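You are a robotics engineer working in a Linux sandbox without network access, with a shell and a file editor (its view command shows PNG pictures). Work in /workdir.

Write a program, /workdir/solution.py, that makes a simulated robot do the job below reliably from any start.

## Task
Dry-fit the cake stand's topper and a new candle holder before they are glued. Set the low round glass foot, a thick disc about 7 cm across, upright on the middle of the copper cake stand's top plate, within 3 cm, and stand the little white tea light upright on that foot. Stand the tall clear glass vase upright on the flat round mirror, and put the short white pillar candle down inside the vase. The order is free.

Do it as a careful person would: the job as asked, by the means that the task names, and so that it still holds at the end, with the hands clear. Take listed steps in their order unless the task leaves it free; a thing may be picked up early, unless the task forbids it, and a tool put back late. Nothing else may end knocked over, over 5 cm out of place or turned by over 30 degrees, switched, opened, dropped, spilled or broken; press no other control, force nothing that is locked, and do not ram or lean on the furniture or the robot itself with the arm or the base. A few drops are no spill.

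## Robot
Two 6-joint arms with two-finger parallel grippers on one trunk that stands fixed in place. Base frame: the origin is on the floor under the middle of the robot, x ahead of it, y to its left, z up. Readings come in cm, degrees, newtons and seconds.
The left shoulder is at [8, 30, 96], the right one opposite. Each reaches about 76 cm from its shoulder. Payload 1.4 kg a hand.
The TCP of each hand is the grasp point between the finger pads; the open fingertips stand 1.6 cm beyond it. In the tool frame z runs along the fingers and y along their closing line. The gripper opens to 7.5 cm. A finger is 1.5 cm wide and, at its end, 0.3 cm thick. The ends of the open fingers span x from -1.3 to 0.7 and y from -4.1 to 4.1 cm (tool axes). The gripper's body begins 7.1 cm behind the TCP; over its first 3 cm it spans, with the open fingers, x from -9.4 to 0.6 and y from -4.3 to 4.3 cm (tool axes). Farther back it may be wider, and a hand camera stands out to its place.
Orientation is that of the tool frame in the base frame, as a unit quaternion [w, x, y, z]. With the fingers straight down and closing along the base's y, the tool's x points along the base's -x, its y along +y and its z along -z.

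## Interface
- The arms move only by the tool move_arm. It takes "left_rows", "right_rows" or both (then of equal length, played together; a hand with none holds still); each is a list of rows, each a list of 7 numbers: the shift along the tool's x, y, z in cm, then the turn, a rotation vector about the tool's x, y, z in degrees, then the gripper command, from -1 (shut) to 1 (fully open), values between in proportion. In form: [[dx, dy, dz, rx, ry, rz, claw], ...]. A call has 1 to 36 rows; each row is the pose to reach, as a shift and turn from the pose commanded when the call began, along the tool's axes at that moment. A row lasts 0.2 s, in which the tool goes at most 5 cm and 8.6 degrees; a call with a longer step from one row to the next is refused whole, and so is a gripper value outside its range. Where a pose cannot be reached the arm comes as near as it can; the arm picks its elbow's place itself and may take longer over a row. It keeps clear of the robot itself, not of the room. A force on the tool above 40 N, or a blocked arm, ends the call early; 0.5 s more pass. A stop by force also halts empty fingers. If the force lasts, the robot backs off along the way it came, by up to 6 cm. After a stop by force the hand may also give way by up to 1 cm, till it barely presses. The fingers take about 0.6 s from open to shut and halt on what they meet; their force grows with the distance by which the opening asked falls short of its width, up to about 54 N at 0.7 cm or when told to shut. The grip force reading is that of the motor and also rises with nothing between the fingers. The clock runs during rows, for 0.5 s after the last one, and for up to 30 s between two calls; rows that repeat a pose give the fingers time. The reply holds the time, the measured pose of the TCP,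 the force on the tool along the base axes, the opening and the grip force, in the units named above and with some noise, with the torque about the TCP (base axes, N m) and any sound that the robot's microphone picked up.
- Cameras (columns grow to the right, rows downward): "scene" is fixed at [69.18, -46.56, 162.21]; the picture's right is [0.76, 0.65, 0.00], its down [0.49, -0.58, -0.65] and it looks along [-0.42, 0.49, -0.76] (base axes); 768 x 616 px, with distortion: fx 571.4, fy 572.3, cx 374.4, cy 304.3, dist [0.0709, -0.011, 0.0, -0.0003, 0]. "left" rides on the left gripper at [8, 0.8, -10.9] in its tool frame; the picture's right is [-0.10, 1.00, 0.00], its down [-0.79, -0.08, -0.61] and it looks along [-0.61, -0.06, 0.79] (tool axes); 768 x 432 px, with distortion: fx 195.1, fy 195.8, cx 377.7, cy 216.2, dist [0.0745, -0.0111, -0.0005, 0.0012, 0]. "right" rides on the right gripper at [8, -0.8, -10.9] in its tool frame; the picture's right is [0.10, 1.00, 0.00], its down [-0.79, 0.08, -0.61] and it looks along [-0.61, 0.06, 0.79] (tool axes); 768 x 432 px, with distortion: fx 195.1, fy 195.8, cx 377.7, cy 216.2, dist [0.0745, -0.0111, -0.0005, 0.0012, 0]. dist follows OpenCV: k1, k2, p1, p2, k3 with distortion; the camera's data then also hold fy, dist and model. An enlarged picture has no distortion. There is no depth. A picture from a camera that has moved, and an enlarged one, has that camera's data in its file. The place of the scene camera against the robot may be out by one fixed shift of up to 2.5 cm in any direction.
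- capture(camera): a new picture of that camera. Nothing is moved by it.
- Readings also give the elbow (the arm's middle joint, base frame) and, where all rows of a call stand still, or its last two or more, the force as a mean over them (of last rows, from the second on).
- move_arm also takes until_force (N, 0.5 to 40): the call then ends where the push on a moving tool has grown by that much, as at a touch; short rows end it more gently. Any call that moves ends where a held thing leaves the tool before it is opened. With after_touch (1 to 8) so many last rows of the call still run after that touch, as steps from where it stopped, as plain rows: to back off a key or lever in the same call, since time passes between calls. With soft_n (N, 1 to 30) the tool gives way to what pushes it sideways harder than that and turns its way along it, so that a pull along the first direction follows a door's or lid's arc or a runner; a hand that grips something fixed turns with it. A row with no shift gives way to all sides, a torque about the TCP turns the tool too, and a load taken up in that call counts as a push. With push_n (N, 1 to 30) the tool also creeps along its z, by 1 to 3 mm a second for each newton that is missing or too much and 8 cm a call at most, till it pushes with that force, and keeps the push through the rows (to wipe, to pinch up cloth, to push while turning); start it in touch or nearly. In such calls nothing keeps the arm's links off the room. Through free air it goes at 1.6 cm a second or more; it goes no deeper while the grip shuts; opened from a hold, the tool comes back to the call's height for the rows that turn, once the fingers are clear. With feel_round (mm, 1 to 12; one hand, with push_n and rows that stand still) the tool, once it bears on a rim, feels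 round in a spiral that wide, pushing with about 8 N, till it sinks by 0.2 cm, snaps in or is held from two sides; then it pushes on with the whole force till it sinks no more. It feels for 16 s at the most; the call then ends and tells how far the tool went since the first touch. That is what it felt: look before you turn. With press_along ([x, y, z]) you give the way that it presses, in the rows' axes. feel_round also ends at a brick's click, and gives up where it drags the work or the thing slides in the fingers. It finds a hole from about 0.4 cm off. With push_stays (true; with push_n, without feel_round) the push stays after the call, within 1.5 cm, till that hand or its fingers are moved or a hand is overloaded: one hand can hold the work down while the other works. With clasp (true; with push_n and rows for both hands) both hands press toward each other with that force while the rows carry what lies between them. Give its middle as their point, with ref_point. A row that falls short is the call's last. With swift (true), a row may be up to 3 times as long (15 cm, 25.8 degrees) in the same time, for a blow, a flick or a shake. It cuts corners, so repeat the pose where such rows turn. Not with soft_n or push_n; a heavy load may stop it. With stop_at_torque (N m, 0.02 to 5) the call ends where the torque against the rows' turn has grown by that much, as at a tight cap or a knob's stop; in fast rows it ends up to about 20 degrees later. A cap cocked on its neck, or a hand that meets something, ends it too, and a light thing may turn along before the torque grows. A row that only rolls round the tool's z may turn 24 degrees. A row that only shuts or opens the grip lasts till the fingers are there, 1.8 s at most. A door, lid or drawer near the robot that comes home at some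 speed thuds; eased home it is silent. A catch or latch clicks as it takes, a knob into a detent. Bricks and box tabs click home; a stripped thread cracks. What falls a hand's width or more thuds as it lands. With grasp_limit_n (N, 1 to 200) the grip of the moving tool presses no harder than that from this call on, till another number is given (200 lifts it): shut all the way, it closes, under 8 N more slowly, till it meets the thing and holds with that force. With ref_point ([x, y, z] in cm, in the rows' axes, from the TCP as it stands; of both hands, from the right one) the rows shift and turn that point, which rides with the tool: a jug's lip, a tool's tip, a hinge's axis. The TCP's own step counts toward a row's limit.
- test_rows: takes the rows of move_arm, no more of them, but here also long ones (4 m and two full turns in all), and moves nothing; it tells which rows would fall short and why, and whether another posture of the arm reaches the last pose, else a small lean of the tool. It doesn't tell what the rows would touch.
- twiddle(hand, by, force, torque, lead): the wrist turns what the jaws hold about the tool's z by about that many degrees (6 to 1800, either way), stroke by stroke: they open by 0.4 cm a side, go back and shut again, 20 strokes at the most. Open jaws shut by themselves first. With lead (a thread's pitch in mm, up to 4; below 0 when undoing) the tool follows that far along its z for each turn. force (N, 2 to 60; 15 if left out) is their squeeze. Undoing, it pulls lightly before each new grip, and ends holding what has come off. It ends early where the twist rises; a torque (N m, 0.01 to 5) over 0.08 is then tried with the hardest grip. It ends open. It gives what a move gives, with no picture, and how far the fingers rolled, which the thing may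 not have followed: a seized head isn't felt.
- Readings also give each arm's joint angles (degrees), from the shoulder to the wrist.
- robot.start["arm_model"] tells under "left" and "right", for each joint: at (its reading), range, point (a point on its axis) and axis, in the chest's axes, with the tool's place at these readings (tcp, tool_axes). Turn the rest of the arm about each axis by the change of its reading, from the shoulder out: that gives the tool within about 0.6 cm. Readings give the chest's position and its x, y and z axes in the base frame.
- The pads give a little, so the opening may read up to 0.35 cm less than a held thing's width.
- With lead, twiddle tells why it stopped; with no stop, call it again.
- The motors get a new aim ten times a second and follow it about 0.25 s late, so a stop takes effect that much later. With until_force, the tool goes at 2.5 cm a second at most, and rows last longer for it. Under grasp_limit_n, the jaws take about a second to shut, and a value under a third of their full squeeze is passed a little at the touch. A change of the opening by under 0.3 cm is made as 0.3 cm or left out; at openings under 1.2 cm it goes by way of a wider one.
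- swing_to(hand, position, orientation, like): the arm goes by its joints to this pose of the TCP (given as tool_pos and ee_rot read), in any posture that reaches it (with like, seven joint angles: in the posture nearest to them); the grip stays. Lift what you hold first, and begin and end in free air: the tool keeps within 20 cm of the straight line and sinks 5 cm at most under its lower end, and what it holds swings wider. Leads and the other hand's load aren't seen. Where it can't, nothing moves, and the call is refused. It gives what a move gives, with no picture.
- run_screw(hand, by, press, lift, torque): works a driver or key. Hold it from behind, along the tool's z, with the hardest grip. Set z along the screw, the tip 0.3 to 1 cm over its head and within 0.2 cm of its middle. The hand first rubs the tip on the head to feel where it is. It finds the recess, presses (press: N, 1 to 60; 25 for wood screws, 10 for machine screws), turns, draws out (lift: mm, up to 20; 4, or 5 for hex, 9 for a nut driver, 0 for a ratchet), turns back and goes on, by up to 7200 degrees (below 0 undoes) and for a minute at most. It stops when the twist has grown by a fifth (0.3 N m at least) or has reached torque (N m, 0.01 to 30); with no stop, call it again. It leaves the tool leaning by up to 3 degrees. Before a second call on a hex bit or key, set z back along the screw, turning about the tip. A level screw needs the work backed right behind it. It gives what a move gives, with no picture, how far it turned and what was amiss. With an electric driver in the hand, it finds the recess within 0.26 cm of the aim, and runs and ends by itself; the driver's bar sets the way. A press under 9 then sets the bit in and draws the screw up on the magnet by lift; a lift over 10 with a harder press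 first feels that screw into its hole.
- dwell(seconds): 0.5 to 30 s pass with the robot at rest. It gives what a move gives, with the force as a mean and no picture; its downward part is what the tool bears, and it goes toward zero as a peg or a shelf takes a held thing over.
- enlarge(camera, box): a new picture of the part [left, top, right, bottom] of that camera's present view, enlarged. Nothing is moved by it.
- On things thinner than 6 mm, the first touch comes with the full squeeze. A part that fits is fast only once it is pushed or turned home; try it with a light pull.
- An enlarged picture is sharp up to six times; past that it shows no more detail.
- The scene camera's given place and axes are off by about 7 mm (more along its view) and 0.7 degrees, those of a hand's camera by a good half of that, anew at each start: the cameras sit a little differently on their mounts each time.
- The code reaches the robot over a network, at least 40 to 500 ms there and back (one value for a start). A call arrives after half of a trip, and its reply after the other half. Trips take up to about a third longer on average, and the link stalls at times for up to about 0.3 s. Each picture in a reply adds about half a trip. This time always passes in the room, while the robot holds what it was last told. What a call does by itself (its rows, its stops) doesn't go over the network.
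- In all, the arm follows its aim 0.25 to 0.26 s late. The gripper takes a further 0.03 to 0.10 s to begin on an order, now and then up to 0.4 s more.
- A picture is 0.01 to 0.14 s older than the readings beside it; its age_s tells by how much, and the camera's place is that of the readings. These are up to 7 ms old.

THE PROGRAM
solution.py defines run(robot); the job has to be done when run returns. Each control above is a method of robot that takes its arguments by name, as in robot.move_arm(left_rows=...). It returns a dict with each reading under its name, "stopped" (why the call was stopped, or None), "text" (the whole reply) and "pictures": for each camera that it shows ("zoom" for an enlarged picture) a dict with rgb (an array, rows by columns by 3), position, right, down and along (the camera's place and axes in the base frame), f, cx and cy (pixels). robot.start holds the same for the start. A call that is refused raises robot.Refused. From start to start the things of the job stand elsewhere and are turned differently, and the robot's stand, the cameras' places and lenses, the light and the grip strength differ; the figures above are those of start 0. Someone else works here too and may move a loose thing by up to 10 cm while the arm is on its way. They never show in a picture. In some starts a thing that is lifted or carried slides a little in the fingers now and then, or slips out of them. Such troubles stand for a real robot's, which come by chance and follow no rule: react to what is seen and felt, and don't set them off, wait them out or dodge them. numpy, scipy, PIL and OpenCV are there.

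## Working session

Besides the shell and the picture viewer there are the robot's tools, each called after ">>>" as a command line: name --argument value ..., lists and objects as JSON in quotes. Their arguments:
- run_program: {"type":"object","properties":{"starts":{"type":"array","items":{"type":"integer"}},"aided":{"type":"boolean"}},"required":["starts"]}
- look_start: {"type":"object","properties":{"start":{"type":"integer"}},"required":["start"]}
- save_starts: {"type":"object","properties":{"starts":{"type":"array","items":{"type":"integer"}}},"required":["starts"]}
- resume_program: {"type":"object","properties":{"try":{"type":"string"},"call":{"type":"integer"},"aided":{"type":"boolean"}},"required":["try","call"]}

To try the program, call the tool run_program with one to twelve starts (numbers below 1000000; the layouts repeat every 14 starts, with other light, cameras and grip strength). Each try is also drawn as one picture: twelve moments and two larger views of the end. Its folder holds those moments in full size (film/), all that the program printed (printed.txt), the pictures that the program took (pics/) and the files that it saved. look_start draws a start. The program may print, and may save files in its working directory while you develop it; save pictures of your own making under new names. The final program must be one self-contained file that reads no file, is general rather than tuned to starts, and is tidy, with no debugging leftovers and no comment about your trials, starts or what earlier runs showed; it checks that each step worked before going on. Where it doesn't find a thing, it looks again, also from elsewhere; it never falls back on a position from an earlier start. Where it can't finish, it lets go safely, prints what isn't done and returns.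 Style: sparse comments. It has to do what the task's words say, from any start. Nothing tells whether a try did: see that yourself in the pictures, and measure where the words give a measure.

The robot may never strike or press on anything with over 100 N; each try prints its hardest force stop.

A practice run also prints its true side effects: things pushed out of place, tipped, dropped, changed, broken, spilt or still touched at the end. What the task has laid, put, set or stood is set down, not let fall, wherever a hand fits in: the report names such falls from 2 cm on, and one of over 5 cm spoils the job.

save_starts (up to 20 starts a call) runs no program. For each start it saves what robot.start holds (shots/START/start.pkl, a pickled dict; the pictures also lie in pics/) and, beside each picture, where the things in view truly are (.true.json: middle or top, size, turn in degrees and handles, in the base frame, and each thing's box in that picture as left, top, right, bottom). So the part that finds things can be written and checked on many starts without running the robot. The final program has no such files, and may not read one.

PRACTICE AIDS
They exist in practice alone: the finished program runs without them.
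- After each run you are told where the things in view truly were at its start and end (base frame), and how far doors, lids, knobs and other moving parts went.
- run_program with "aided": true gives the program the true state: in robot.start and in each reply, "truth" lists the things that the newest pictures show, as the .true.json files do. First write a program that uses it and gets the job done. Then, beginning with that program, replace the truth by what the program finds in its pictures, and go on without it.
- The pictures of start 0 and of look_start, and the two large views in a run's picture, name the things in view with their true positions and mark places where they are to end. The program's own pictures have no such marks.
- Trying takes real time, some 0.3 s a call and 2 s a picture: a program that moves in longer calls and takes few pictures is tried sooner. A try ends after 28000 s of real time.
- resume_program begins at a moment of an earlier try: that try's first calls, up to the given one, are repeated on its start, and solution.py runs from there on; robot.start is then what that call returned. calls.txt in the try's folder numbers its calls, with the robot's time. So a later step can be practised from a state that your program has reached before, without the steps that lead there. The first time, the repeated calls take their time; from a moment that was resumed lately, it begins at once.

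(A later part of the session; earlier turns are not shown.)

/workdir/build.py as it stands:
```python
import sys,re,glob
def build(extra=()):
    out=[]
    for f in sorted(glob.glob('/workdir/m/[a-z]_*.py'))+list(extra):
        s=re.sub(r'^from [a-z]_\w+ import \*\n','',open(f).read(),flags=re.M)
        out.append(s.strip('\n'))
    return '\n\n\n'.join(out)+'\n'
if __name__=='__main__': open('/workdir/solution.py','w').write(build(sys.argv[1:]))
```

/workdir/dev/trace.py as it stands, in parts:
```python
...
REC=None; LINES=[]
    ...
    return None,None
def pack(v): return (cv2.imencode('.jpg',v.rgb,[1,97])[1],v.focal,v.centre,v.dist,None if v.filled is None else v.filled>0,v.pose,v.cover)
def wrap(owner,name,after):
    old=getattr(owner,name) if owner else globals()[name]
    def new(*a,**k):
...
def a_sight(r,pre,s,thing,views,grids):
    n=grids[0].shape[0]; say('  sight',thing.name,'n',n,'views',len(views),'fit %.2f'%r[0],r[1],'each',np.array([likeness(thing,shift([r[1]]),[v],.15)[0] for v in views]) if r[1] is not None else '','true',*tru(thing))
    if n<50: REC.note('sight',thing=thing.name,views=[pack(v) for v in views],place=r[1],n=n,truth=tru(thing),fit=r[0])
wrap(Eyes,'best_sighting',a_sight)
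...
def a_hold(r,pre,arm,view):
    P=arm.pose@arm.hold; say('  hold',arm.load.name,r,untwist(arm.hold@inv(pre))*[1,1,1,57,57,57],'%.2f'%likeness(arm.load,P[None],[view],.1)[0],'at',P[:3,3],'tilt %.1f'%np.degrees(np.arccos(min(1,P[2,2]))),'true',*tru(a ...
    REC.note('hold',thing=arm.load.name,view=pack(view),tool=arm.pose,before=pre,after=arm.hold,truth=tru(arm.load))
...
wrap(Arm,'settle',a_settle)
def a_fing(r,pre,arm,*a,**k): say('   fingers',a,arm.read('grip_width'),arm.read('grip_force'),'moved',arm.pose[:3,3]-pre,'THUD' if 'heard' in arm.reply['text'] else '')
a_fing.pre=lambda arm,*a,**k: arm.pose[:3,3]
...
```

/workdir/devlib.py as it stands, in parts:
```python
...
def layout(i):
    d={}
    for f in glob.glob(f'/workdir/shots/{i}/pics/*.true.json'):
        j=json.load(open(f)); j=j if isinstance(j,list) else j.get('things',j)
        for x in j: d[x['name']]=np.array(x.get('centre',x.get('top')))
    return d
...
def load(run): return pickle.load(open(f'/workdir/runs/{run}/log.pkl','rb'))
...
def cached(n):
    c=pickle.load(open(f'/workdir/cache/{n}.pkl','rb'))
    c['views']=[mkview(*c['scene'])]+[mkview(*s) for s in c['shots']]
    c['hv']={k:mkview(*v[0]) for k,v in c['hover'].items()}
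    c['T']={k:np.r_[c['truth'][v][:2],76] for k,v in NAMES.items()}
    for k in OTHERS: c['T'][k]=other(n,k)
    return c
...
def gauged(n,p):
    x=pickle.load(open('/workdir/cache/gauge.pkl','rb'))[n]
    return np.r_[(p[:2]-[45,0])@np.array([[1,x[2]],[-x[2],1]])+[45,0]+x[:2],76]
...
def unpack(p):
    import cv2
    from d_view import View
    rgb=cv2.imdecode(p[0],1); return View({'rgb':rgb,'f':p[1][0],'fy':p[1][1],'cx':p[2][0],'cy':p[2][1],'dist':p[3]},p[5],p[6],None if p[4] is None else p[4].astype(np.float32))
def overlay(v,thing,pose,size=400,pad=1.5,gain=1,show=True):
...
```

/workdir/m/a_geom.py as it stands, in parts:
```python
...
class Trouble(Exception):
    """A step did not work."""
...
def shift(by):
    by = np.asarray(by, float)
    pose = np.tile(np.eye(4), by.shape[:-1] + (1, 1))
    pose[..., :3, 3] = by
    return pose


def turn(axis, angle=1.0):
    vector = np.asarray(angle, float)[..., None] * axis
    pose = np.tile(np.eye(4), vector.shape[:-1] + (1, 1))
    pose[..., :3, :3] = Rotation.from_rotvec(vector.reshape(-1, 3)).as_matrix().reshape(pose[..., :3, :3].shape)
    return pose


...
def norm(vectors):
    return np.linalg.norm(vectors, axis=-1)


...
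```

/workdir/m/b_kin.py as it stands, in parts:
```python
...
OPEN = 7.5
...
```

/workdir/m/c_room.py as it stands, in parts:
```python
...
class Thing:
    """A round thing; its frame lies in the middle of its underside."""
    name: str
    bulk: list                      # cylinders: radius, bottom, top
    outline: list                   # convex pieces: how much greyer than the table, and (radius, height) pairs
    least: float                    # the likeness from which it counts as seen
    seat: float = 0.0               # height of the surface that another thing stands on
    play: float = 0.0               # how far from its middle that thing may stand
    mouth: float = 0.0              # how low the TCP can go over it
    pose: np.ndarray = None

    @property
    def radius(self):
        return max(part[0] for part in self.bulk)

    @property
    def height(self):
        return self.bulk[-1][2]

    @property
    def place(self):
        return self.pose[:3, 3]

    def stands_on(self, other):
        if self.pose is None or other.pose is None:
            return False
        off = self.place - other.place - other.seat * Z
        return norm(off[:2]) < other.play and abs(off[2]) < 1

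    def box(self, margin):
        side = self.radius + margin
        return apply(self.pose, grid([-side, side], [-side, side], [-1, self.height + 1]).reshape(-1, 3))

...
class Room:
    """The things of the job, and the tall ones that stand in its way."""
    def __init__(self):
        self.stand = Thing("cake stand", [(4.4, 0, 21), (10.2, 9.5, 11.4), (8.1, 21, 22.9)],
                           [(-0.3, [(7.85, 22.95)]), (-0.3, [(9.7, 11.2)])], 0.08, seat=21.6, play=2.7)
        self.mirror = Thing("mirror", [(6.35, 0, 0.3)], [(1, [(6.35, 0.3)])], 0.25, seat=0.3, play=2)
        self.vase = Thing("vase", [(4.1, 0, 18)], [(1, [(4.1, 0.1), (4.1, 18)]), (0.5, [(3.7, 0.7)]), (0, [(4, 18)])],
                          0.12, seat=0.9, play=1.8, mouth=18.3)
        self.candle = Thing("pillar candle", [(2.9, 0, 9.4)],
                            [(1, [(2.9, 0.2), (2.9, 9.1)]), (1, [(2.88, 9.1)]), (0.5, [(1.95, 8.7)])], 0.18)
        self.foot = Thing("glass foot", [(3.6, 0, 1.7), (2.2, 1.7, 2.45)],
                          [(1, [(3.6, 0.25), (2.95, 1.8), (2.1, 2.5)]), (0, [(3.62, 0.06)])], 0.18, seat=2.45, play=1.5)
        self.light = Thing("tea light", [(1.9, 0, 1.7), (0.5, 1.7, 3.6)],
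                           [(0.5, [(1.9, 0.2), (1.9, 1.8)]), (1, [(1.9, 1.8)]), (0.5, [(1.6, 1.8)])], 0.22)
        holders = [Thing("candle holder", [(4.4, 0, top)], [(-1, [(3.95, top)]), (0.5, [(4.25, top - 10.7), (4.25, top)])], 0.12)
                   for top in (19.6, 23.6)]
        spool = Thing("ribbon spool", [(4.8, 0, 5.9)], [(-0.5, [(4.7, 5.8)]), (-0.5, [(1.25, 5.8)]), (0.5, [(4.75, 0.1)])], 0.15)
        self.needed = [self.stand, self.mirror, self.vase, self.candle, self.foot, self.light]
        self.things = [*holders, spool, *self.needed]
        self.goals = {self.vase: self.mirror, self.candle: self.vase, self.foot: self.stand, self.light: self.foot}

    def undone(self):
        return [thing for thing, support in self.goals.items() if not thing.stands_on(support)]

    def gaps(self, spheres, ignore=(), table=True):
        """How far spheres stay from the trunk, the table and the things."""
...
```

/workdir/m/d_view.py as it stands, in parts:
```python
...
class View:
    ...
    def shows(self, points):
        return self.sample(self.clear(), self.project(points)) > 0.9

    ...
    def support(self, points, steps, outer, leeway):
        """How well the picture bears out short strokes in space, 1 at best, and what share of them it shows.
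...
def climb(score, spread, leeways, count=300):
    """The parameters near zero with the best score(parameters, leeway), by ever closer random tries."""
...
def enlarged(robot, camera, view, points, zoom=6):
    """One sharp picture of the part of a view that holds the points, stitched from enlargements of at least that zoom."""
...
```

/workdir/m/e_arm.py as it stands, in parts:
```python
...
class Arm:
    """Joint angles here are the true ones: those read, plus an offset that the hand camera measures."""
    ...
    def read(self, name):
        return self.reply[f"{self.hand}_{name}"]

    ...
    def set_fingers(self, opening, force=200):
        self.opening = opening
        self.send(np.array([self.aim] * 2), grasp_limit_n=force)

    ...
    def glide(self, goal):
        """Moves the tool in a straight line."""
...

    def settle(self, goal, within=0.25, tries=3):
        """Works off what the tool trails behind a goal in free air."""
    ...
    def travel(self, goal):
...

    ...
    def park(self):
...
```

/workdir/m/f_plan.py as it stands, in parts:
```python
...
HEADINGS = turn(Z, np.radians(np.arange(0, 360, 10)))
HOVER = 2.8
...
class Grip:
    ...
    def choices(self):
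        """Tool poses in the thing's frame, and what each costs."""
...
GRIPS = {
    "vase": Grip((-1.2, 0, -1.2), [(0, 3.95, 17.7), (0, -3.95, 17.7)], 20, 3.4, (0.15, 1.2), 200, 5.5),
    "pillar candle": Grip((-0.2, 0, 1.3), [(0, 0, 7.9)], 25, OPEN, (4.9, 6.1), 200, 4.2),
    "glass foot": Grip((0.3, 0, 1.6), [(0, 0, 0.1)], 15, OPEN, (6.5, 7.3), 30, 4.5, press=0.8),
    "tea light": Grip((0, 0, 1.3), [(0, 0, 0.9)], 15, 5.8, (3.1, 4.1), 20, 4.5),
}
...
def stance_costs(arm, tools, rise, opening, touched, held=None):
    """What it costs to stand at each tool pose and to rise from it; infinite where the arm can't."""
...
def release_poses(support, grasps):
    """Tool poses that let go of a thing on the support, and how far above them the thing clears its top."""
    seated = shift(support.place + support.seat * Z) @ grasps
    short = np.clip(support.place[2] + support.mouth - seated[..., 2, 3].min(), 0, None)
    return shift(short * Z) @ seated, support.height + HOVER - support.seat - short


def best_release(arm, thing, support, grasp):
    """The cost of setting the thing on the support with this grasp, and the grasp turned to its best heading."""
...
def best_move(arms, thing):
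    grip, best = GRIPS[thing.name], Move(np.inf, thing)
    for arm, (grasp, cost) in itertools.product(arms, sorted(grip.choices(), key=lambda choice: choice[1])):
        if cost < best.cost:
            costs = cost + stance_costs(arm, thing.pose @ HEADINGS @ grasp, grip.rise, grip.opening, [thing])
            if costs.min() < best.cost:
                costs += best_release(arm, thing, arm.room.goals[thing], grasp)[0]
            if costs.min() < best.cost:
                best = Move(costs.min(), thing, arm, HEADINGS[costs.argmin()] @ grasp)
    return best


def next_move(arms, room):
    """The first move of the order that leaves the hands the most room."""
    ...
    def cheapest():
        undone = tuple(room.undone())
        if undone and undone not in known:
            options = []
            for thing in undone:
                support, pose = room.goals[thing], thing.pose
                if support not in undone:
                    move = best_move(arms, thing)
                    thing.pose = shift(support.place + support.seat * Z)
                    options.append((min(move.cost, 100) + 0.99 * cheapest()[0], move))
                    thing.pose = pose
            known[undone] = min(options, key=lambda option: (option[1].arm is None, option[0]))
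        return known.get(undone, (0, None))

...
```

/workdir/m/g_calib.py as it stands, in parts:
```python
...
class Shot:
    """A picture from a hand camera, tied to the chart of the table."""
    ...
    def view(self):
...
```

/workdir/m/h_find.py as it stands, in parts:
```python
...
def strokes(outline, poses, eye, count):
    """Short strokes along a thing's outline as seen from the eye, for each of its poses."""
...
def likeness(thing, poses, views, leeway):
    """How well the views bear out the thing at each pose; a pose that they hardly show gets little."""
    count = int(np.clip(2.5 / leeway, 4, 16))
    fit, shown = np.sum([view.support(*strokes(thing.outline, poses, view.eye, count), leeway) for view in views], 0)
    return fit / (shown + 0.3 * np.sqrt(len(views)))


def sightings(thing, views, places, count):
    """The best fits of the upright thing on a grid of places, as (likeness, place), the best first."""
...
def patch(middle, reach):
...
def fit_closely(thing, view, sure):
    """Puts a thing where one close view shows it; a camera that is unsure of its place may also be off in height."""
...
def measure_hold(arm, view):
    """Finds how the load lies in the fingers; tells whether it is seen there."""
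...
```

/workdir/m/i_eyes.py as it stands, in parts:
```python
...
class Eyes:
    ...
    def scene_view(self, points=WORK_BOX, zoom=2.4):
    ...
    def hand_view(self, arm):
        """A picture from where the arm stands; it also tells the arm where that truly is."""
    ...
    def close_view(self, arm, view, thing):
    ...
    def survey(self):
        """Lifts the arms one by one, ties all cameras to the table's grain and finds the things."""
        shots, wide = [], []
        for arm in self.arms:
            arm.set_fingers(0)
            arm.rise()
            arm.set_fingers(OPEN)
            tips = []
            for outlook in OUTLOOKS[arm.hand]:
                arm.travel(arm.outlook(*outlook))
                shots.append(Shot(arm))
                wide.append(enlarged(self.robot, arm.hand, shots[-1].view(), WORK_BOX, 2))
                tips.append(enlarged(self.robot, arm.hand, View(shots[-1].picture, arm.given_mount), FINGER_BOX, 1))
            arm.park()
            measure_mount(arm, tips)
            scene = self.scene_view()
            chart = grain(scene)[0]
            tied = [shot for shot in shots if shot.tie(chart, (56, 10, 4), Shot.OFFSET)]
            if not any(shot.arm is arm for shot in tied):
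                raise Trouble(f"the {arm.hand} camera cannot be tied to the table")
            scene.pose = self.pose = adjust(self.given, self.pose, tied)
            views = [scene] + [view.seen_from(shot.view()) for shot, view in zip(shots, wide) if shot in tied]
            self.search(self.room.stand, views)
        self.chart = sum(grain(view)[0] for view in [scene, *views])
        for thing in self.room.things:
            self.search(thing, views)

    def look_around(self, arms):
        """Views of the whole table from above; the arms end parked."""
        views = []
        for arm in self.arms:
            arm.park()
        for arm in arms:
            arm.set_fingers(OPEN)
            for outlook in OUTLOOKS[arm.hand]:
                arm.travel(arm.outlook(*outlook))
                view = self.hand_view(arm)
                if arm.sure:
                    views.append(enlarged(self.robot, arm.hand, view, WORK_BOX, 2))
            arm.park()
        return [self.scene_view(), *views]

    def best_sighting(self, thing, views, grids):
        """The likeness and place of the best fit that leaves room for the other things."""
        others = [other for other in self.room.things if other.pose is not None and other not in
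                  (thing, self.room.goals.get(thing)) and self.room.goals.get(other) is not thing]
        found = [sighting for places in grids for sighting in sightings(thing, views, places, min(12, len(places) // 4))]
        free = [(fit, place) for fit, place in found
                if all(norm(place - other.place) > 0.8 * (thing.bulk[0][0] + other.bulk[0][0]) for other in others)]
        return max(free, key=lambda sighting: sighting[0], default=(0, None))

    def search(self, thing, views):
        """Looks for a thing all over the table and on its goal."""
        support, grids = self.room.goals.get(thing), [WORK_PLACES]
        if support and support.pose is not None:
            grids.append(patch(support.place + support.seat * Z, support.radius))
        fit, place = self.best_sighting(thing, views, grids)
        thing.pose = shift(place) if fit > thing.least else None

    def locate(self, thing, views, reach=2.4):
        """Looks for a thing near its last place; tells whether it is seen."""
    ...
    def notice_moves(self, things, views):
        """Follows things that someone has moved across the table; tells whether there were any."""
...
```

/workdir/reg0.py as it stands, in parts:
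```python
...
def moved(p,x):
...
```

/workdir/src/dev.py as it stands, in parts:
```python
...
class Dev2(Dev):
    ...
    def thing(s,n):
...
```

```bash
cd /workdir && cat > t2.py <<'E'
from devlib import *
from i_eyes import *
room=Room(); data=[]
for n in (0,2,4,7,11,13):
    c=cached(n); L=layout(n); P=shift(gauged(n,L['cake stand']))
    data.append((P,[v for v in c['views'] if v.shows(P[:3,3]+[0,0,15])]))
print([ (json.load(open(glob.glob(f'shots/{i}/pics/*scene.true.json')[0]))) and [x['yaw'] for x in (lambda j: j if isinstance(j,list) else j['things'])(json.load(open(glob.glob(f'shots/{i}/pics/*scene.true.json')[0]))) if x['name']=='cake stand'] for i in range(14)])
def sc(outline,lee,poses=None):
    return np.mean([np.mean([v.support(*strokes(outline,P@poses,v.eye,16),lee)[0] for v in vs],0) for P,vs in data],0)
for r0,z0 in ((7.95,22.7),(10.05,10.9)):
    best=[]
    for r in (r0-.2,r0,r0+.2):
        f=lambda m,l: sc([(0,[(r,1e-9)])],l,shift(m[:,:3]+[0,0,z0])@turn(m[:,3:]@[X,Y]))
        m=climb(f,np.array([.3,.3,.3,.02,.02]),(.25,.12),60); print(r,m*[1,1,1,57,57],f(m[None],.12),f(m[None],.25),f(0*m[None],.25))
E
python3 t2.py
```

```text
[[-45.0], [-45.0], [-46.0], [-45.0], [-45.0], [-45.0], [-47.0], [-45.0], [-45.0], [-54.0], [-45.0], [-45.0], [-45.0], [-45.0]]
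7.75 [-0.16 -0.06  0.09  0.32 -0.54] [0.08] [0.17] [0.16]
7.95 [ 0.04  0.14 -0.1   0.72 -0.43] [0.09] [0.17] [0.16]
8.15 [-0.18  0.25  0.05 -0.17  0.44] [0.06] [0.11] [0.12]
9.850000000000001 [ 0.07 -0.06 -0.01  1.29 -0.55] [0.09] [0.13] [0.11]
10.05 [ 0.3   0.06 -0.09  0.64  0.27] [0.1] [0.14] [0.11]
10.25 [ 0.02  0.21 -0.09 -0.32  0.85] [0.07] [0.1] [0.06]
```

```bash
cd /workdir && python3 - <<'E'
s=open('m/c_room.py').read()
s=s.replace("""    pose: np.ndarray = None
""","""    rough: float = 0.0              # how far its true outline strays from the round one
    pose: np.ndarray = None
""")
s=s.replace("[(-0.3, [(7.85, 22.95)]), (-0.3, [(9.7, 11.2)])], 0.08, seat=21.6, play=2.7)","[(-0.3, [(7.85, 22.7)]), (-0.3, [(9.95, 10.9)])], 0.1, seat=21.6, play=2.7, rough=0.3)")
open('m/c_room.py','w').write(s)
s=open('m/h_find.py').read()
s=s.replace("""    count = int(np.clip(2.5 / leeway, 4, 16))
""","""    count, leeway = int(np.clip(2.5 / leeway, 4, 16)), max(leeway, thing.rough)
""")
open('m/h_find.py','w').write(s)
E
cat > t2.py <<'E'
from devlib import *
from i_eyes import *
room=Room(); th=room.stand
for n in range(0,14,2):
    c=cached(n); L=layout(n); P=gauged(n,L['cake stand']); out=[]
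    for tint in (-.3,-.7):
      th.outline=[(tint,th.outline[0][1]),(tint,th.outline[1][1])]
      for vs in (c['views'],c['views'][:1]):
        f=sightings(th,vs,patch(P,12),6); good=[x for x in f if norm(x[1]-P)<1.5]; bad=[x for x in f if norm(x[1]-P)>=1.5]
        out.append(f'{good[0][0]:.2f} {(good[0][1]-P)[:2]} / {bad[0][0]:.2f}')
    print(n,' | '.join(out),flush=True)
E
python3 t2.py
```

```text
0 0.19 [0.15 0.05] / 0.03 | 0.18 [0.19 0.16] / 0.07 | 0.24 [0.19 0.2 ] / 0.05 | 0.21 [0.1  0.25] / 0.10
2 0.20 [ 0.17 -0.14] / 0.05 | 0.22 [-0.12  0.07] / 0.11 | 0.24 [ 0.18 -0.16] / 0.07 | 0.28 [-0.17  0.18] / 0.16
4 0.21 [0.01 0.43] / 0.07 | 0.27 [-0.35  0.08] / 0.17 | 0.29 [0.16 0.45] / 0.11 | 0.34 [-0.44  0.09] / 0.22
6 0.22 [ 0.09 -0.02] / 0.03 | 0.22 [ 0.25 -0.27] / 0.08 | 0.27 [ 0.12 -0.13] / 0.04 | 0.21 [0.01 0.36] / 0.09
8 0.23 [0.13 0.08] / 0.04 | 0.19 [0.05 0.21] / 0.10 | 0.28 [0.13 0.09] / 0.04 | 0.22 [0.04 0.33] / 0.13
10 0.20 [-0.06  0.26] / 0.04 | 0.17 [-0.22  0.34] / 0.12 | 0.23 [0.12 0.55] / 0.05 | 0.22 [-0.24  0.45] / 0.17
12 0.21 [0.1  0.05] / 0.05 | 0.21 [-0.12  0.31] / 0.15 | 0.25 [0.09 0.04] / 0.07 | 0.29 [-0.12  0.36] / 0.12
```

```bash
cd /workdir && python3 - <<'E'
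s=open('m/c_room.py').read()
s=s.replace("0.1, seat=21.6, play=2.7, rough=0.3)","0.11, seat=21.6, play=2.7, rough=0.3)")
s=s.replace("""    pose: np.ndarray = None
""","""    pose: np.ndarray = None
    missing: bool = True
    mishaps: int = 0
""")
s=s.replace("""        if self.pose is None or other.pose is None:
            return False
""","""        if self.missing or other.missing:
            return False
""")
s=s.replace("""    def stands_on(self, other):""","""    @property
    def top(self):
        return self.place + self.seat * Z

    def stands_on(self, other):""")
s=s.replace("self.place - other.place - other.seat * Z","self.place - other.top")
open('m/c_room.py','w').write(s)

s=open('m/f_plan.py').read()
s=s.replace("support.place + support.seat * Z","support.top")
s=s.replace("""    for arm, (grasp, cost) in itertools.product(arms, sorted(grip.choices(), key=lambda choice: choice[1])):
        if cost < best.cost:
""","""    for arm, (grasp, cost) in itertools.product(arms, sorted(grip.choices(), key=lambda choice: choice[1])):
        cost += thing.mishaps * arm.random.uniform(0, 1.5)
        if cost < best.cost:
""")
s=s.replace("""        if undone and undone not in known:
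            options = []
            for thing in undone:
                support, pose = room.goals[thing], thing.pose
                if support not in undone:
""","""        if undone not in known:
            options = []
            for thing in undone:
                support, pose = room.goals[thing], thing.pose
                if not (thing.missing or support.missing or support in undone):
""")
s=s.replace("""key=lambda option: (option[1].arm is None, option[0]))
        return known.get(undone, (0, None))""","""key=lambda option: (option[1].arm is None, option[0]), default=(0, None))
        return known[undone]""")
open('m/f_plan.py','w').write(s)

s=open('m/i_eyes.py').read()
s=s.replace("support.place + support.seat * Z","support.top")
s=s.replace("if other.pose is not None and other not in","if not other.missing and other not in")
s=s.replace("if support and support.pose is not None:","if support and not support.missing:")
s=s.replace("""        thing.pose = shift(place) if fit > thing.least else None
""","""        thing.missing = fit < thing.least
        if not thing.missing:
            thing.pose = shift(place)
""")
s=s.replace("def look_around(self, arms):","def look_around(self):").replace("""            arm.park()
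        for arm in arms:
""","""            arm.park()
        for arm in self.arms:
""")
open('m/i_eyes.py','w').write(s)
E
cat > m/j_job.py <<'E'
from i_eyes import *
# ---------------------------------------------------------------- the job

def above(pose, height):
    return shift(height * Z) @ pose


def holds(arm, thing):
    least, most = GRIPS[thing.name].width
    return least < arm.read("grip_width") < most and arm.read("grip_force") > 5


def check_grip(arm, thing):
    if not holds(arm, thing):
        raise Trouble(f"the fingers do not hold the {thing.name}")


class Job:
    def __init__(self, robot):
        self.room = Room()
        self.arms = [Arm(robot, hand, self.room) for hand in HANDS]
        self.eyes = Eyes(robot, self.room, self.arms)
        self.troubles = (Trouble, robot.Refused)
        self.origin = None

    def inspect(self, arm, thing):
        """Looks at a thing from close by and at the tall ones around it; tells whether all stand as they did."""
        room, eyes = self.room, self.eyes
        wide = eyes.hand_view(arm)
        close, scene = eyes.close_view(arm, wide, thing), eyes.scene_view()
        tall = [other for other in (room.vase, room.candle)
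                if other not in (thing, arm.load) and other in room.undone() and not other.missing]
        still = not eyes.notice_moves(tall, [wide, scene])
        if eyes.locate(thing, [close, scene]):
            fit_closely(thing, close, arm.sure)
            return still
        if thing.place[2] < TABLE + 2 and eyes.notice_moves([thing], [enlarged(arm.robot, arm.hand, wide, thing.box(11), 2), scene]):
            return False
        if arm.load:
            return still
        raise Trouble(f"the {thing.name} is not where it was")

    def take(self, move):
        """Picks a thing up; tells whether it did, or has found that things were moved."""
        arm, thing, grip = move.arm, move.thing, GRIPS[move.thing.name]
        arm.set_fingers(grip.opening)
        arm.travel(above(thing.pose @ move.grasp, grip.rise))
        arm.settle(above(thing.pose @ move.grasp, grip.rise), 0.5)
        if not self.inspect(arm, thing):
            return False
        goal = thing.pose @ move.grasp
        arm.glide(above(goal, grip.rise - 1.2))
        arm.settle(above(goal, grip.rise - 1.2))
        arm.glide(above(goal, -grip.press))
        if norm((arm.pose - goal)[:3, 3]) > 1.2:
            raise Trouble(f"the fingers did not get round the {thing.name}")
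        if not grip.press:
            arm.settle(goal, tries=2)
        hold = inv(arm.pose) @ thing.pose
        arm.set_fingers(0, grip.force)
        check_grip(arm, thing)
        hold[1, 3] = inv(move.grasp)[1, 3]
        arm.load, arm.hold, self.origin = thing, hold, thing.pose
        lifted = above(arm.pose, 3)
        arm.glide(lifted)
        arm.settle(lifted, 0.5)
        return True

    def look_at_load(self, arm):
        check_grip(arm, arm.load)
        arm.load.pose = arm.pose @ arm.hold
        measure_hold(arm, self.eyes.close_view(arm, Shot(arm).view(), arm.load))

    def bring(self, arm, support):
        """Carries the load over the support; gives the pose that sets it down and the height of the hand above that."""
        for _ in range(4):
            cost, grasp = best_release(arm, arm.load, support, inv(arm.hold))
            if cost == np.inf:
                break
            arm.travel(above(*release_poses(support, grasp)))
            arm.settle(above(*release_poses(support, grasp)), 0.5)
            before = arm.hold
            self.look_at_load(arm)
            if self.inspect(arm, support):
                return release_poses(support, grasp @ before @ inv(arm.hold))
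        raise Trouble(f"the {arm.load.name} cannot be brought to the {support.name}")

    def lower(self, arm, goal, rise):
        """Lowers the load in stages, and comes up again if it is held up on the way."""
        arm.glide(above(goal, rise - 1.2))
        arm.settle(above(goal, rise - 1.2))
        for height in sorted({max(0.2, rise - 2 * HOVER), 0.2}, reverse=True):
            arm.glide(above(goal, height))
            if arm.pose[2, 3] > goal[2, 3] + height + 1.5:
                arm.glide(above(goal, rise))
                raise Trouble(f"the {arm.load.name} does not go down")
        check_grip(arm, arm.load)

    def set_down(self, arm, goal):
        """Hands the load's weight to what is under it, lets go and lifts the hand."""
        arm.lag = np.zeros(6)
        arm.glide(above(goal, -0.3))
        self.let_go(arm, min(GRIPS[arm.load.name].opening, arm.read("grip_width") + 3))

    def let_go(self, arm, *openings):
        thing, pose = arm.load, arm.pose
        thing.pose = shift((pose @ arm.hold)[:3, 3])
        for opening in openings:
            arm.set_fingers(opening)
        arm.load, arm.lag = None, np.zeros(6)
        arm.glide(above(pose, GRIPS[thing.name].rise))

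    def carry_out(self, move):
        arm, thing, support = move.arm, move.thing, self.room.goals[move.thing]
        for other in self.arms:
            if other is not arm:
                other.park()
        if not self.take(move):
            return
        self.look_at_load(arm)
        goal, rise = self.bring(arm, support)
        self.lower(arm, goal, rise)
        if support.mouth:
            self.let_go(arm, arm.read("grip_width") + 0.85, 4.8)
        else:
            self.set_down(arm, goal)
        thing.pose[2, 3] = support.top[2]
        arm.set_fingers(OPEN)
        views = [self.eyes.close_view(arm, self.eyes.hand_view(arm), thing), self.eyes.scene_view(thing.box(6), 1)]
        if not (self.eyes.locate(thing, views) and thing.stands_on(support)):
            print(f"the {thing.name} is not seen on the {support.name}")

    def put_back(self, arm):
        goals = self.origin @ HEADINGS @ inv(arm.hold)
        rise = GRIPS[arm.load.name].rise
        costs = stance_costs(arm, goals, rise, GRIPS[arm.load.name].opening, [arm.load], arm.load)
        goal = goals[costs.argmin()]
        arm.travel(above(goal, rise))
        self.lower(arm, goal, rise)
        self.set_down(arm, goal)

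    def recover(self, arm):
        """Brings an arm to rest; a load that it still holds goes back to where it stood."""
        if arm.load and holds(arm, arm.load):
            self.put_back(arm)
        elif arm.load:
            arm.load.pose, arm.load.missing, arm.load = None, True, None
        elif arm.opening == 0:
            arm.set_fingers(min(OPEN, arm.read("grip_width") + 2))
        if arm.gaps(arm.joints).min() < 3:
            arm.glide(above(arm.pose, 4))
        arm.park()

    def take_stock(self):
        views = self.eyes.look_around()
        for thing in self.room.needed:
            if thing.missing or not self.eyes.locate(thing, views):
                self.eyes.search(thing, views)

    def work(self):
        self.eyes.survey()
        doubt = False
        for _ in range(10):
            move = None
            try:
                if doubt:
                    for arm in self.arms:
                        self.recover(arm)
                    self.take_stock()
                doubt = False
                if not self.room.undone():
                    break
                move = next_move(self.arms, self.room)
                if not (move and move.arm):
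                    print("stuck")
                    break
                self.carry_out(move)
            except self.troubles as trouble:
                print(trouble)
                doubt = True
                if move:
                    move.thing.mishaps += 1
        self.take_stock()
        for thing in self.room.undone():
            print(f"not done: the {thing.name} is not seen on the {self.room.goals[thing].name}")


def run(robot):
    Job(robot).work()
E
python3 - <<'E'
s=open('/workdir/dev/trace.py').read()
s=s.replace("if n<50: REC.note","if n<50 and (thing.name not in ('vase','pillar candle') or n!=5): REC.note")
s=s.replace("def pack(v): return (cv2.imencode('.jpg',v.rgb,[1,97])[1],v.focal,v.centre,v.dist,None if v.filled is None else v.filled>0,v.pose,v.cover)",
"""def pack(v):
    if not hasattr(v,'packed'): v.packed=(cv2.imencode('.jpg',v.rgb,[1,95])[1],v.focal,v.centre,v.dist,None if v.filled is None else cv2.imencode('.png',(v.filled>0).astype(np.uint8))[1],v.pose,v.cover)
    return v.packed""")
open('/workdir/dev/trace.py','w').write(s)
s=open('/workdir/devlib.py').read()
s=s.replace("p[4].astype(np.float32))","(p[4] if p[4].dtype==bool else cv2.imdecode(p[4],0)).astype(np.float32))")
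open('/workdir/devlib.py','w').write(s)
E
python3 build.py dev/rec.py dev/trace.py && df -h /workdir | tail -1 && du -sh runs
```

```text
/dev/vda        252G  6.3G   75G   8% /
3.5G	runs
```

>>> run_program --starts '[11,2,0]' --aided true

```text
start 11: the program ran to its end; ended at 579 s after 372 calls; force stops 0; side effects: tealight tipped; picture: runs/022_start11/film.png
truly, at the start (base frame, cm): glass foot middle [52.1, 9.7, 77.2], turned 174.0 degrees; cake stand's top plate top [34.8, 16.8, 97.6], turned -45.0 degrees; tea light middle [32.0, -4.5, 77.8], turned -91.0 degrees; glass foot's top top [52.1, 9.7, 78.5], turned 174.0 degrees; glass vase middle [48.9, -29.6, 85.0], turned -95.0 degrees; round mirror top [38.9, -10.6, 76.3], turned -45.0 degrees; short pillar candle middle [55.2, -1.4, 80.7], turned -45.0 degrees; loaded glue stick middle [43.2, 32.2, 77.6], slid to 0.0 (shut 0.0, open 9.6); glue gun switch middle [46.7, 33.8, 79.0], slid to 0.6 (shut 0.0, open 0.6); cake stand middle [34.9, 16.6, 87.5], turned -45.0 degrees; glue gun middle [51.6, 35.7, 77.3], turned -9.0 degrees; glue gun trigger middle [49.7, 35.2, 77.3], turned to -0.0 degrees (shut 0.0, open 17.0); wire stand middle [55.8, 32.2, 77.4], turned to -0.0 degrees (shut 0.0, open 75.0); tall candle holder middle [61.5, 33.4, 87.8], turned -5.0 degrees; short candle holder middle [60.9, 24.4, 85.8], turned -25.0 degrees; round mirror middle [38.9, -10.6, 76.1], turned -45.0 degrees
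truly, at the end (base frame, cm): glass foot middle [34.8, 16.8, 98.9], turned 123.0 degrees; cake stand's top plate top [34.8, 16.8, 97.6], turned -45.0 degrees; tea light middle [29.7, 17.5, 99.5], turned -99.0 degrees; glass foot's top top [34.8, 16.8, 100.1], turned 123.0 degrees; glass vase middle [38.8, -10.6, 85.3], turned -75.0 degrees; short pillar candle middle [38.3, -10.9, 81.9], turned -69.0 degrees; loaded glue stick middle [43.2, 32.2, 77.6], slid to 0.0 (shut 0.0, open 9.6); cake stand middle [34.9, 16.6, 87.5], turned -45.0 degrees; glue gun middle [51.6, 35.7, 77.3], turned -9.0 degrees; glue gun trigger middle [49.7, 35.2, 77.3], turned to -0.0 degrees (shut 0.0, open 17.0)
truly, parts that move: loaded glue stick slides from 0 (shut) to 96 (open) mm: 0 at the start, 0 to 0 on the way, 0 at the end; glue gun switch slides from 0 (shut) to 6 (open) mm: 6 at the start, 6 to 6 on the way, 6 at the end; glue gun trigger turns from 0 (shut) to 17 (open) degrees: -0 at the start, -0 to -0 on the way, -0 at the end; wire stand turns from 0 (shut) to 75 (open) degrees: -0 at the start, -0 to -0 on the way, -0 at the end; tea light switch slides from 0 (shut) to 4 (open) mm: 0 at the start, 0 to 0 on the way, 0 at the end
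the tea light is not seen on the glass foot
the left arm was stopped
the pillar candle is not seen on the vase
stuck
not done: the vase is not seen on the mirror
not done: the tea light is not seen on the glass foot

start 2: the program ran to its end; ended at 373 s after 292 calls; force stops 0; side effects: glass vase broken; glass vase was dropped, not set down; glass vase was let fall 6088 cm into its place; picture: runs/022_start2/film.png
truly, at the start (base frame, cm): glass foot middle [54.5, 6.9, 77.2], turned -6.0 degrees; cake stand's top plate top [38.5, 20.3, 97.6], turned -46.0 degrees; tea light middle [29.1, -3.8, 77.8], turned 120.0 degrees; glass foot's top top [54.5, 6.9, 78.5], turned -6.0 degrees; glass vase middle [47.2, -23.5, 85.0], turned 8.0 degrees; round mirror top [42.4, -7.1, 76.3], turned -45.0 degrees; short pillar candle middle [64.3, -7.7, 80.7], turned -53.0 degrees; cake stand middle [38.5, 20.1, 87.5], turned -46.0 degrees; loaded glue stick middle [46.7, 35.7, 77.6], slid to 0.0 (shut 0.0, open 9.6); glue gun switch middle [50.2, 37.4, 79.0], slid to 0.6 (shut 0.0, open 0.6); glue gun middle [55.2, 39.2, 77.3], turned -9.0 degrees; glue gun trigger middle [53.2, 38.8, 77.3], turned to -0.0 degrees (shut 0.0, open 17.0); wire stand middle [59.3, 35.8, 77.4], turned to -0.0 degrees (shut 0.0, open 75.0); short candle holder middle [64.5, 27.9, 85.8], turned -25.0 degrees; bead trim middle [41.9, 7.0, 77.2]; tall candle holder middle [65.1, 36.9, 87.8], turned -5.0 degrees
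truly, at the end (base frame, cm): glass foot middle [38.3, 20.4, 98.9], turned -35.0 degrees; cake stand's top plate top [38.5, 20.3, 97.6], turned -46.0 degrees; tea light middle [38.2, 20.7, 101.9], turned 162.0 degrees; glass foot's top top [38.3, 20.4, 100.1], turned -35.0 degrees; glass vase middle [1287.0, -290.5, -5991.0], turned -39.0 degrees; round mirror top [42.4, -7.1, 76.3], turned -45.0 degrees; short pillar candle middle [64.3, -7.7, 80.7], turned -53.0 degrees; cake stand middle [38.5, 20.1, 87.5], turned -46.0 degrees; loaded glue stick middle [46.7, 35.7, 77.6], slid to 0.0 (shut 0.0, open 9.6); glue gun switch middle [50.2, 37.4, 79.0], slid to 0.6 (shut 0.0, open 0.6)
truly, parts that move: loaded glue stick slides from 0 (shut) to 96 (open) mm: 0 at the start, 0 to 0 on the way, 0 at the end; glue gun switch slides from 0 (shut) to 6 (open) mm: 6 at the start, 6 to 6 on the way, 6 at the end; glue gun trigger turns from 0 (shut) to 17 (open) degrees: -0 at the start, -0 to -0 on the way, -0 at the end; wire stand turns from 0 (shut) to 75 (open) degrees: -0 at the start, -0 to -0 on the way, -0 at the end
the vase does not go down
the vase does not go down
the vase does not go down
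the vase does not go down
the vase does not go down
the vase does not go down
the vase does not go down
the vase does not go down
not done: the vase is not seen on the mirror
not done: the pillar candle is not seen on the vase
not done: the tea light is not seen on the glass foot

start 0: the program did not end by itself; ended at 79 s after 80 calls; force stops 0; side effects: none; picture: runs/022_start0/film.png
truly, at the start (base frame, cm): glass foot middle [56.1, 13.5, 77.2], turned -151.0 degrees; cake stand's top plate top [38.3, 20.3, 97.6], turned -45.0 degrees; tea light middle [35.0, 1.8, 77.8], turned -157.0 degrees; glass foot's top top [56.1, 13.5, 78.5], turned -151.0 degrees; glass vase middle [50.8, -29.3, 85.0], turned 124.0 degrees; round mirror top [42.4, -7.1, 76.3], turned -45.0 degrees; short pillar candle middle [60.3, -2.8, 80.7], turned 132.0 degrees; glue gun switch middle [50.2, 37.4, 79.0], slid to 0.6 (shut 0.0, open 0.6); loaded glue stick middle [46.7, 35.7, 77.6], slid to 0.0 (shut 0.0, open 9.6); glue gun middle [55.2, 39.2, 77.3], turned -9.0 degrees; glue gun trigger middle [53.2, 38.8, 77.3], turned to -0.0 degrees (shut 0.0, open 17.0); cake stand middle [38.4, 20.1, 87.5], turned -45.0 degrees; short candle holder middle [64.5, 27.9, 85.8], turned -25.0 degrees; wire stand middle [59.3, 35.8, 77.4], turned to -0.0 degrees (shut 0.0, open 75.0); tall candle holder middle [65.1, 36.9, 87.8], turned -5.0 degrees; ribbon spool middle [70.6, 21.2, 78.9], turned -45.0 degrees
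truly, at the end (base frame, cm): glass foot middle [56.1, 13.5, 77.2], turned -151.0 degrees; cake stand's top plate top [38.3, 20.3, 97.6], turned -45.0 degrees; tea light middle [35.0, 1.8, 77.8], turned -157.0 degrees; glass foot's top top [56.1, 13.5, 78.5], turned -151.0 degrees; glass vase middle [50.8, -29.3, 85.0], turned 124.0 degrees; round mirror top [42.4, -7.1, 76.3], turned -45.0 degrees; short pillar candle middle [60.3, -2.8, 80.7], turned 132.0 degrees; cake stand middle [38.4, 20.1, 87.5], turned -45.0 degrees; loaded glue stick middle [46.7, 35.7, 77.6], slid to 0.0 (shut 0.0, open 9.6); glue gun middle [55.2, 39.2, 77.3], turned -9.0 degrees; glue gun trigger middle [53.2, 38.8, 77.3], turned to -0.0 degrees (shut 0.0, open 17.0)
truly, parts that move: glue gun switch slides from 0 (shut) to 6 (open) mm: 6 at the start, 6 to 6 on the way, 6 at the end; loaded glue stick slides from 0 (shut) to 96 (open) mm: 0 at the start, 0 to 0 on the way, 0 at the end; glue gun trigger turns from 0 (shut) to 17 (open) degrees: -0 at the start, -0 to -0 on the way, -0 at the end; wire stand turns from 0 (shut) to 75 (open) degrees: -0 at the start, -0 to -0 on the way, -0 at the end
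```

```bash
cd /workdir; ls runs/022_start0; cat runs/022_start0/printed.txt | tail -3; dmesg 2>/dev/null | tail -3; free -m; f() { sed -E 's/ each \[[^]]*\]//; s/ F \[.*//' $1 | grep -v "n 75" | grep -v "route" ; }; f runs/022_start11/trace.txt | sed -n '/^\[9[0-9]\]/,$p' | head -120 | cut -c1-170
```

```text
calls.txt
film
film.png
pics
printed.txt
solution.py
               total        used        free      shared  buff/cache   available
Mem:            3984         350        3438          13         418        3634
Swap:              0           0           0
[90]    glide err [ 0.02 -0.01  0.64] z 76.9
[91]    fingers (0, 30) 7.03 26.8 moved [ 0.02 -0.07  0.04] 
[92]    glide err [-0.31  0.14 -0.96] z 80.6
[93]    settle err [-0.03  0.02  0.11] rot 0.4
[95]   hold glass foot True [-0.06 -0.02  0.24 -1.22 -3.3  -0.  ] 0.33 at [52.28  9.81 78.92] tilt 3.5 true [52.    9.7  78.98] 0 w 7.03
[97]    settle err [-0.09 -0.11 -0.03] rot 0.2
[99]   hold glass foot True [-0.14  0.06  0.29  0.07  0.05 -0.  ] 0.30 at [ 35.11  16.46 101.4 ] tilt 0.2 true [ 34.6   16.5  101.98] 4 w 7.03
[100]    tie 119 [-0.17  0.04  0.16]
[106]   sight vase n 5 views 2 fit 0.25 [ 49.06 -29.48  76.  ] true [ 48.9 -29.6  76. ] 0
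[106]   sight pillar candle n 5 views 2 fit 0.45 [55.28 -1.54 76.  ] true [55.2 -1.4 76. ] 0
[106]   sight cake stand n 7 views 2 fit 0.19 [35.02 16.91 76.  ] true [34.8 16.8 76. ] None
[106]   close cake stand True [ 0.05 -0.05  0.  ] 0.16
[107]    glide err [-0.11 -0.07 -0.22] z 102.6
[108]    settle err [-0.   -0.02  0.02] rot 0.2
[109]    glide err [-0.07 -0.08  0.04] z 99.9
[110]    glide err [-0.03  0.02  0.1 ] z 99.4
[111]    fingers (7.5,) 7.5 0.0 moved [ 0.    0.01 -0.01] 
[112]    glide err [ 0.04  0.06 -0.19] z 104.0
[113]    fingers (7.5,) 7.5 0.0 moved [0. 0. 0.] 
[114]    tie 123 [ 0.03 -0.16 -0.15]
[117]   sight glass foot n 7 views 2 fit 0.34 [34.87 16.69 97.6 ] true [34.8  16.8  97.68] 0
[117] MOVE tea light left cost 0.5 pitch 20 head -40
[118]    fingers (5.8,) 5.8 0.1 moved [-0.03 -0.02  0.07] 
[119]    settle err [-0.01 -0.06 -0.03] rot 0.3
[120]    tie 104 [ 0.38  0.14 -0.12]
[126]   sight vase n 5 views 2 fit 0.23 [ 49.03 -29.47  76.  ] true [ 48.9 -29.6  76. ] 0
[126]   sight pillar candle n 5 views 2 fit 0.44 [55.27 -1.53 76.  ] true [55.2 -1.4 76. ] 0
[126]   sight tea light n 7 views 2 fit 0.40 [32.2  -4.56 76.  ] true [32.  -4.5 76. ] 0
[126]   close tea light True [0.02 0.03 0.  ] 0.28
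[127]    glide err [-0.03 -0.04  0.04] z 81.4
[127]    settle err [-0.03 -0.04  0.04] rot 0.2
[128]    glide err [-0.02 -0.08  0.04] z 78.1
[128]    settle err [-0.02 -0.08  0.04] rot 0.2
[129]    fingers (0, 20) 3.61 16.6 moved [-0.    0.02 -0.08] 
[130]    glide err [-0.06  0.11 -0.39] z 81.1
[130]    settle err [-0.06  0.11 -0.39] rot 0.6
[132]   hold tea light True [-0.35 -0.03  0.33  0.4  -1.23 -0.  ] 0.32 at [32.42 -4.79 78.34] tilt 0.8 true [31.8 -4.4 78.6] 1 w 3.61
[133]    settle err [-0.07 -0.08 -0.12] rot 0.3
[135]   hold tea light True [-0.34 -0.02  0.58  3.22  0.52 -0.  ] 0.36 at [ 35.19  16.29 102.28] tilt 3.3 true [ 34.1  16.5 103.3] 1 w 3.61
[136]    tie 94 [-0.1  -0.36  0.1 ]
[142]   sight vase n 5 views 2 fit 0.32 [ 49.06 -29.5   76.  ] true [ 48.9 -29.6  76. ] 0
[142]   sight pillar candle n 5 views 2 fit 0.43 [55.28 -1.54 76.  ] true [55.2 -1.4 76. ] 0
[142]   sight glass foot n 7 views 2 fit 0.25 [34.96 16.58 97.6 ] true [34.8  16.8  97.68] 0
[142]   close glass foot True [0. 0. 0.] 0.01
[143]    glide err [-0.19 -0.02 -0.09] z 104.4
[143]    settle err [-0.19 -0.02 -0.09] rot 0.4
[144]    glide err [-0.15 -0.13 -0.04] z 103.0
[145]    glide err [-0.12 -0.06 -0.08] z 102.5
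[146]    fingers (5.8,) 5.81 0.1 moved [-0.01 -0.02 -0.01] 
[147]    glide err [ 0.07 -0.08 -0.17] z 107.0
[148]    fingers (7.5,) 7.5 0.1 moved [-0.07  0.01  0.  ] 
[149]    tie 94 [-0.06  0.11  0.15]
[152]   sight tea light n 7 views 2 fit 0.15 [ 31.89  15.11 100.05] true [29.7 17.5 97.7] 88
[152] MOVE vase right cost 0.0 pitch 20 head 10
[154]    fingers (3.4,) 3.37 0.1 moved [-0.19  0.14 -0.04] 
[155]    settle err [ 0.17 -0.    0.33] rot 0.5
[156]    tie 262 [ 0.14 -0.    0.11]
[162]   sight pillar candle n 5 views 2 fit 0.52 [55.25 -1.57 76.  ] true [55.2 -1.4 76. ] 0
[162]   sight vase n 7 views 2 fit 0.24 [ 48.98 -29.43  76.  ] true [ 48.9 -29.6  76. ] 0
[162]   close vase True [-0.01  0.02 -0.  ] 0.17
[163]    glide err [-0.04 -0.   -0.23] z 96.5
[163]    settle err [-0.04 -0.   -0.23] rot 0.5
[164]    glide err [0.02 0.04 0.06] z 92.2
[164]    settle err [0.02 0.04 0.06] rot 0.3
[165]    fingers (0, 200) 0.51 60.0 moved [ 0.05  0.23 -0.04] 
[166]    glide err [-0.84  0.05 -1.16] z 95.2
[168]    settle err [-0.05  0.09 -0.17] rot 0.4
[170]   hold vase True [-0.57  0.09 -0.94  3.55  0.25  0.  ] 0.19 at [ 49.1  -29.6   80.04] tilt 2.3 true [ 48.6 -29.2  78.8] 2 w 0.51
[171]    settle err [0.14 0.08 0.21] rot 0.3
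[173]   hold vase True [-0.    0.09 -0.4  -0.38 -0.02 -0.  ] 0.16 at [ 39.05 -10.44  79.66] tilt 0.5 true [ 38.8 -10.7  78.1] 0 w 0.51
[174]    tie 231 [ 0.02 -0.16 -0.11]
[180]   sight pillar candle n 5 views 2 fit 0.54 [55.28 -1.54 76.  ] true [55.2 -1.4 76. ] 0
[180]   sight mirror n 7 views 2 fit 0.67 [ 39.08 -10.55  76.  ] true [ 38.9 -10.6  76. ] None
[180]   close mirror True [ 0.05 -0.02  0.  ] 0.59
[181]    glide err [0.05 0.07 0.41] z 92.7
[182]    settle err [-0.08  0.03 -0.09] rot 0.2
[183]    glide err [-0.03 -0.04  1.26] z 91.3
[184]    glide err [-0.1   0.03  1.67] z 90.8
[185]    fingers (3.4,) 3.41 0.0 moved [-0.03 -0.02  0.11] 
[186]    glide err [ 0.01 -0.03 -0.28] z 97.9
[187]    fingers (7.5,) 7.45 0.1 moved [ 0.04 -0.01  0.21] 
[188]    tie 253 [-0.03  0.01  0.03]
[191]   sight vase n 7 views 2 fit 0.24 [ 39.   -10.58  76.3 ] true [ 38.8 -10.6  76.3] 0
[191] MOVE pillar candle left cost 0.7 pitch 35 head -10
[193]    fingers (7.5,) 7.5 0.2 moved [0.07 0.16 0.13] 
[194]    settle err [0.04 0.1  0.4 ] rot 0.4
[195]    tie 132 [ 0.17  0.   -0.05]
[201]   sight pillar candle n 7 views 2 fit 0.37 [55.21 -1.44 76.  ] true [55.2 -1.4 76. ] 0
[201]   close pillar candle True [-0.14  0.07 -0.  ] 0.25
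[202]    glide err [-0.02 -0.01  0.02] z 87.8
[202]    settle err [-0.02 -0.01  0.02] rot 0.1
[203]    glide err [-0.16 -0.1   0.21] z 84.8
[204]    settle err [-0.02  0.01  0.02] rot 0.2
[205]    fingers (0, 200) 5.38 58.7 moved [ 0.14  0.1  -0.  ] 
[206]    glide err [-0.55  0.43 -1.42] z 87.9
[208]    settle err [ 0.02  0.03 -0.09] rot 0.2
[210]   hold pillar candle True [-0.91  0.08  1.02  0.74  1.52  0.  ] 0.36 at [56.32 -1.45 78.57] tilt 1.7 true [55.1 -1.5 78.7] 1 w 5.38
[211] TROUBLE the left arm was stopped | stopped in row 5 (left hand): the held thing left the tool; the commanded pose is now the measured one
[213]    fingers (7.5,) 7.45 0.1 moved [-0.09  0.02 -0.04] 
[215]    tie 333 [0.07 0.1  0.09]
[221]    tie 272 [ 0.05 -0.12  0.07]
[227]    tie 312 [-0.15  0.11  0.07]
[233]    tie 165 [-0.03 -0.08 -0.11]
[239]    fingers (7.5,) 7.49 0.1 moved [-0.08 -0.01 -0.08] 
[241]    tie 103 [ 0.11 -0.04  0.12]
[247]    tie 188 [ 0.07  0.06 -0.  ]
[253]    tie 232 [-0.11 -0.04  0.  ]
[259]    tie 258 [ 0.09  0.14 -0.22]
[269]   sight cake stand n 7 views 9 fit 0.21 [34.97 16.63 76.  ] true [34.8 16.8 76. ] None
[269]   sight mirror n 7 views 9 fit 0.63 [ 39.11 -10.56  76.  ] true [ 38.9 -10.6  76. ] None
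[269]   sight vase n 7 views 9 fit 0.23 [ 39.04 -10.58  76.3 ] true [ 38.8 -10.6  76.3] 0
[269]   sight glass foot n 7 views 9 fit 0.35 [34.87 16.66 97.6 ] true [34.8  16.8  97.68] 0
[269]   sight tea light n 7 views 9 fit 0.08 [ 37.27  19.1  100.05] true [29.7 17.5 97.7] 88
[269] MOVE pillar candle right cost 0.5 pitch 30 head 60
[270]    fingers (7.5,) 7.45 0.1 moved [-0.19  0.07 -0.07] 
[273]    settle err [0.17 0.14 0.24] rot 0.8
[274]    tie 152 [ 0.11 -0.26 -0.08]
[280]   sight pillar candle n 7 views 2 fit 0.41 [55.88 -2.3  76.  ] true [55.8 -2.2 76. ] 0
[280]   close pillar candle True [-0.03  0.03 -0.  ] 0.39
[281]    glide err [0.15 0.09 0.36] z 87.9
```

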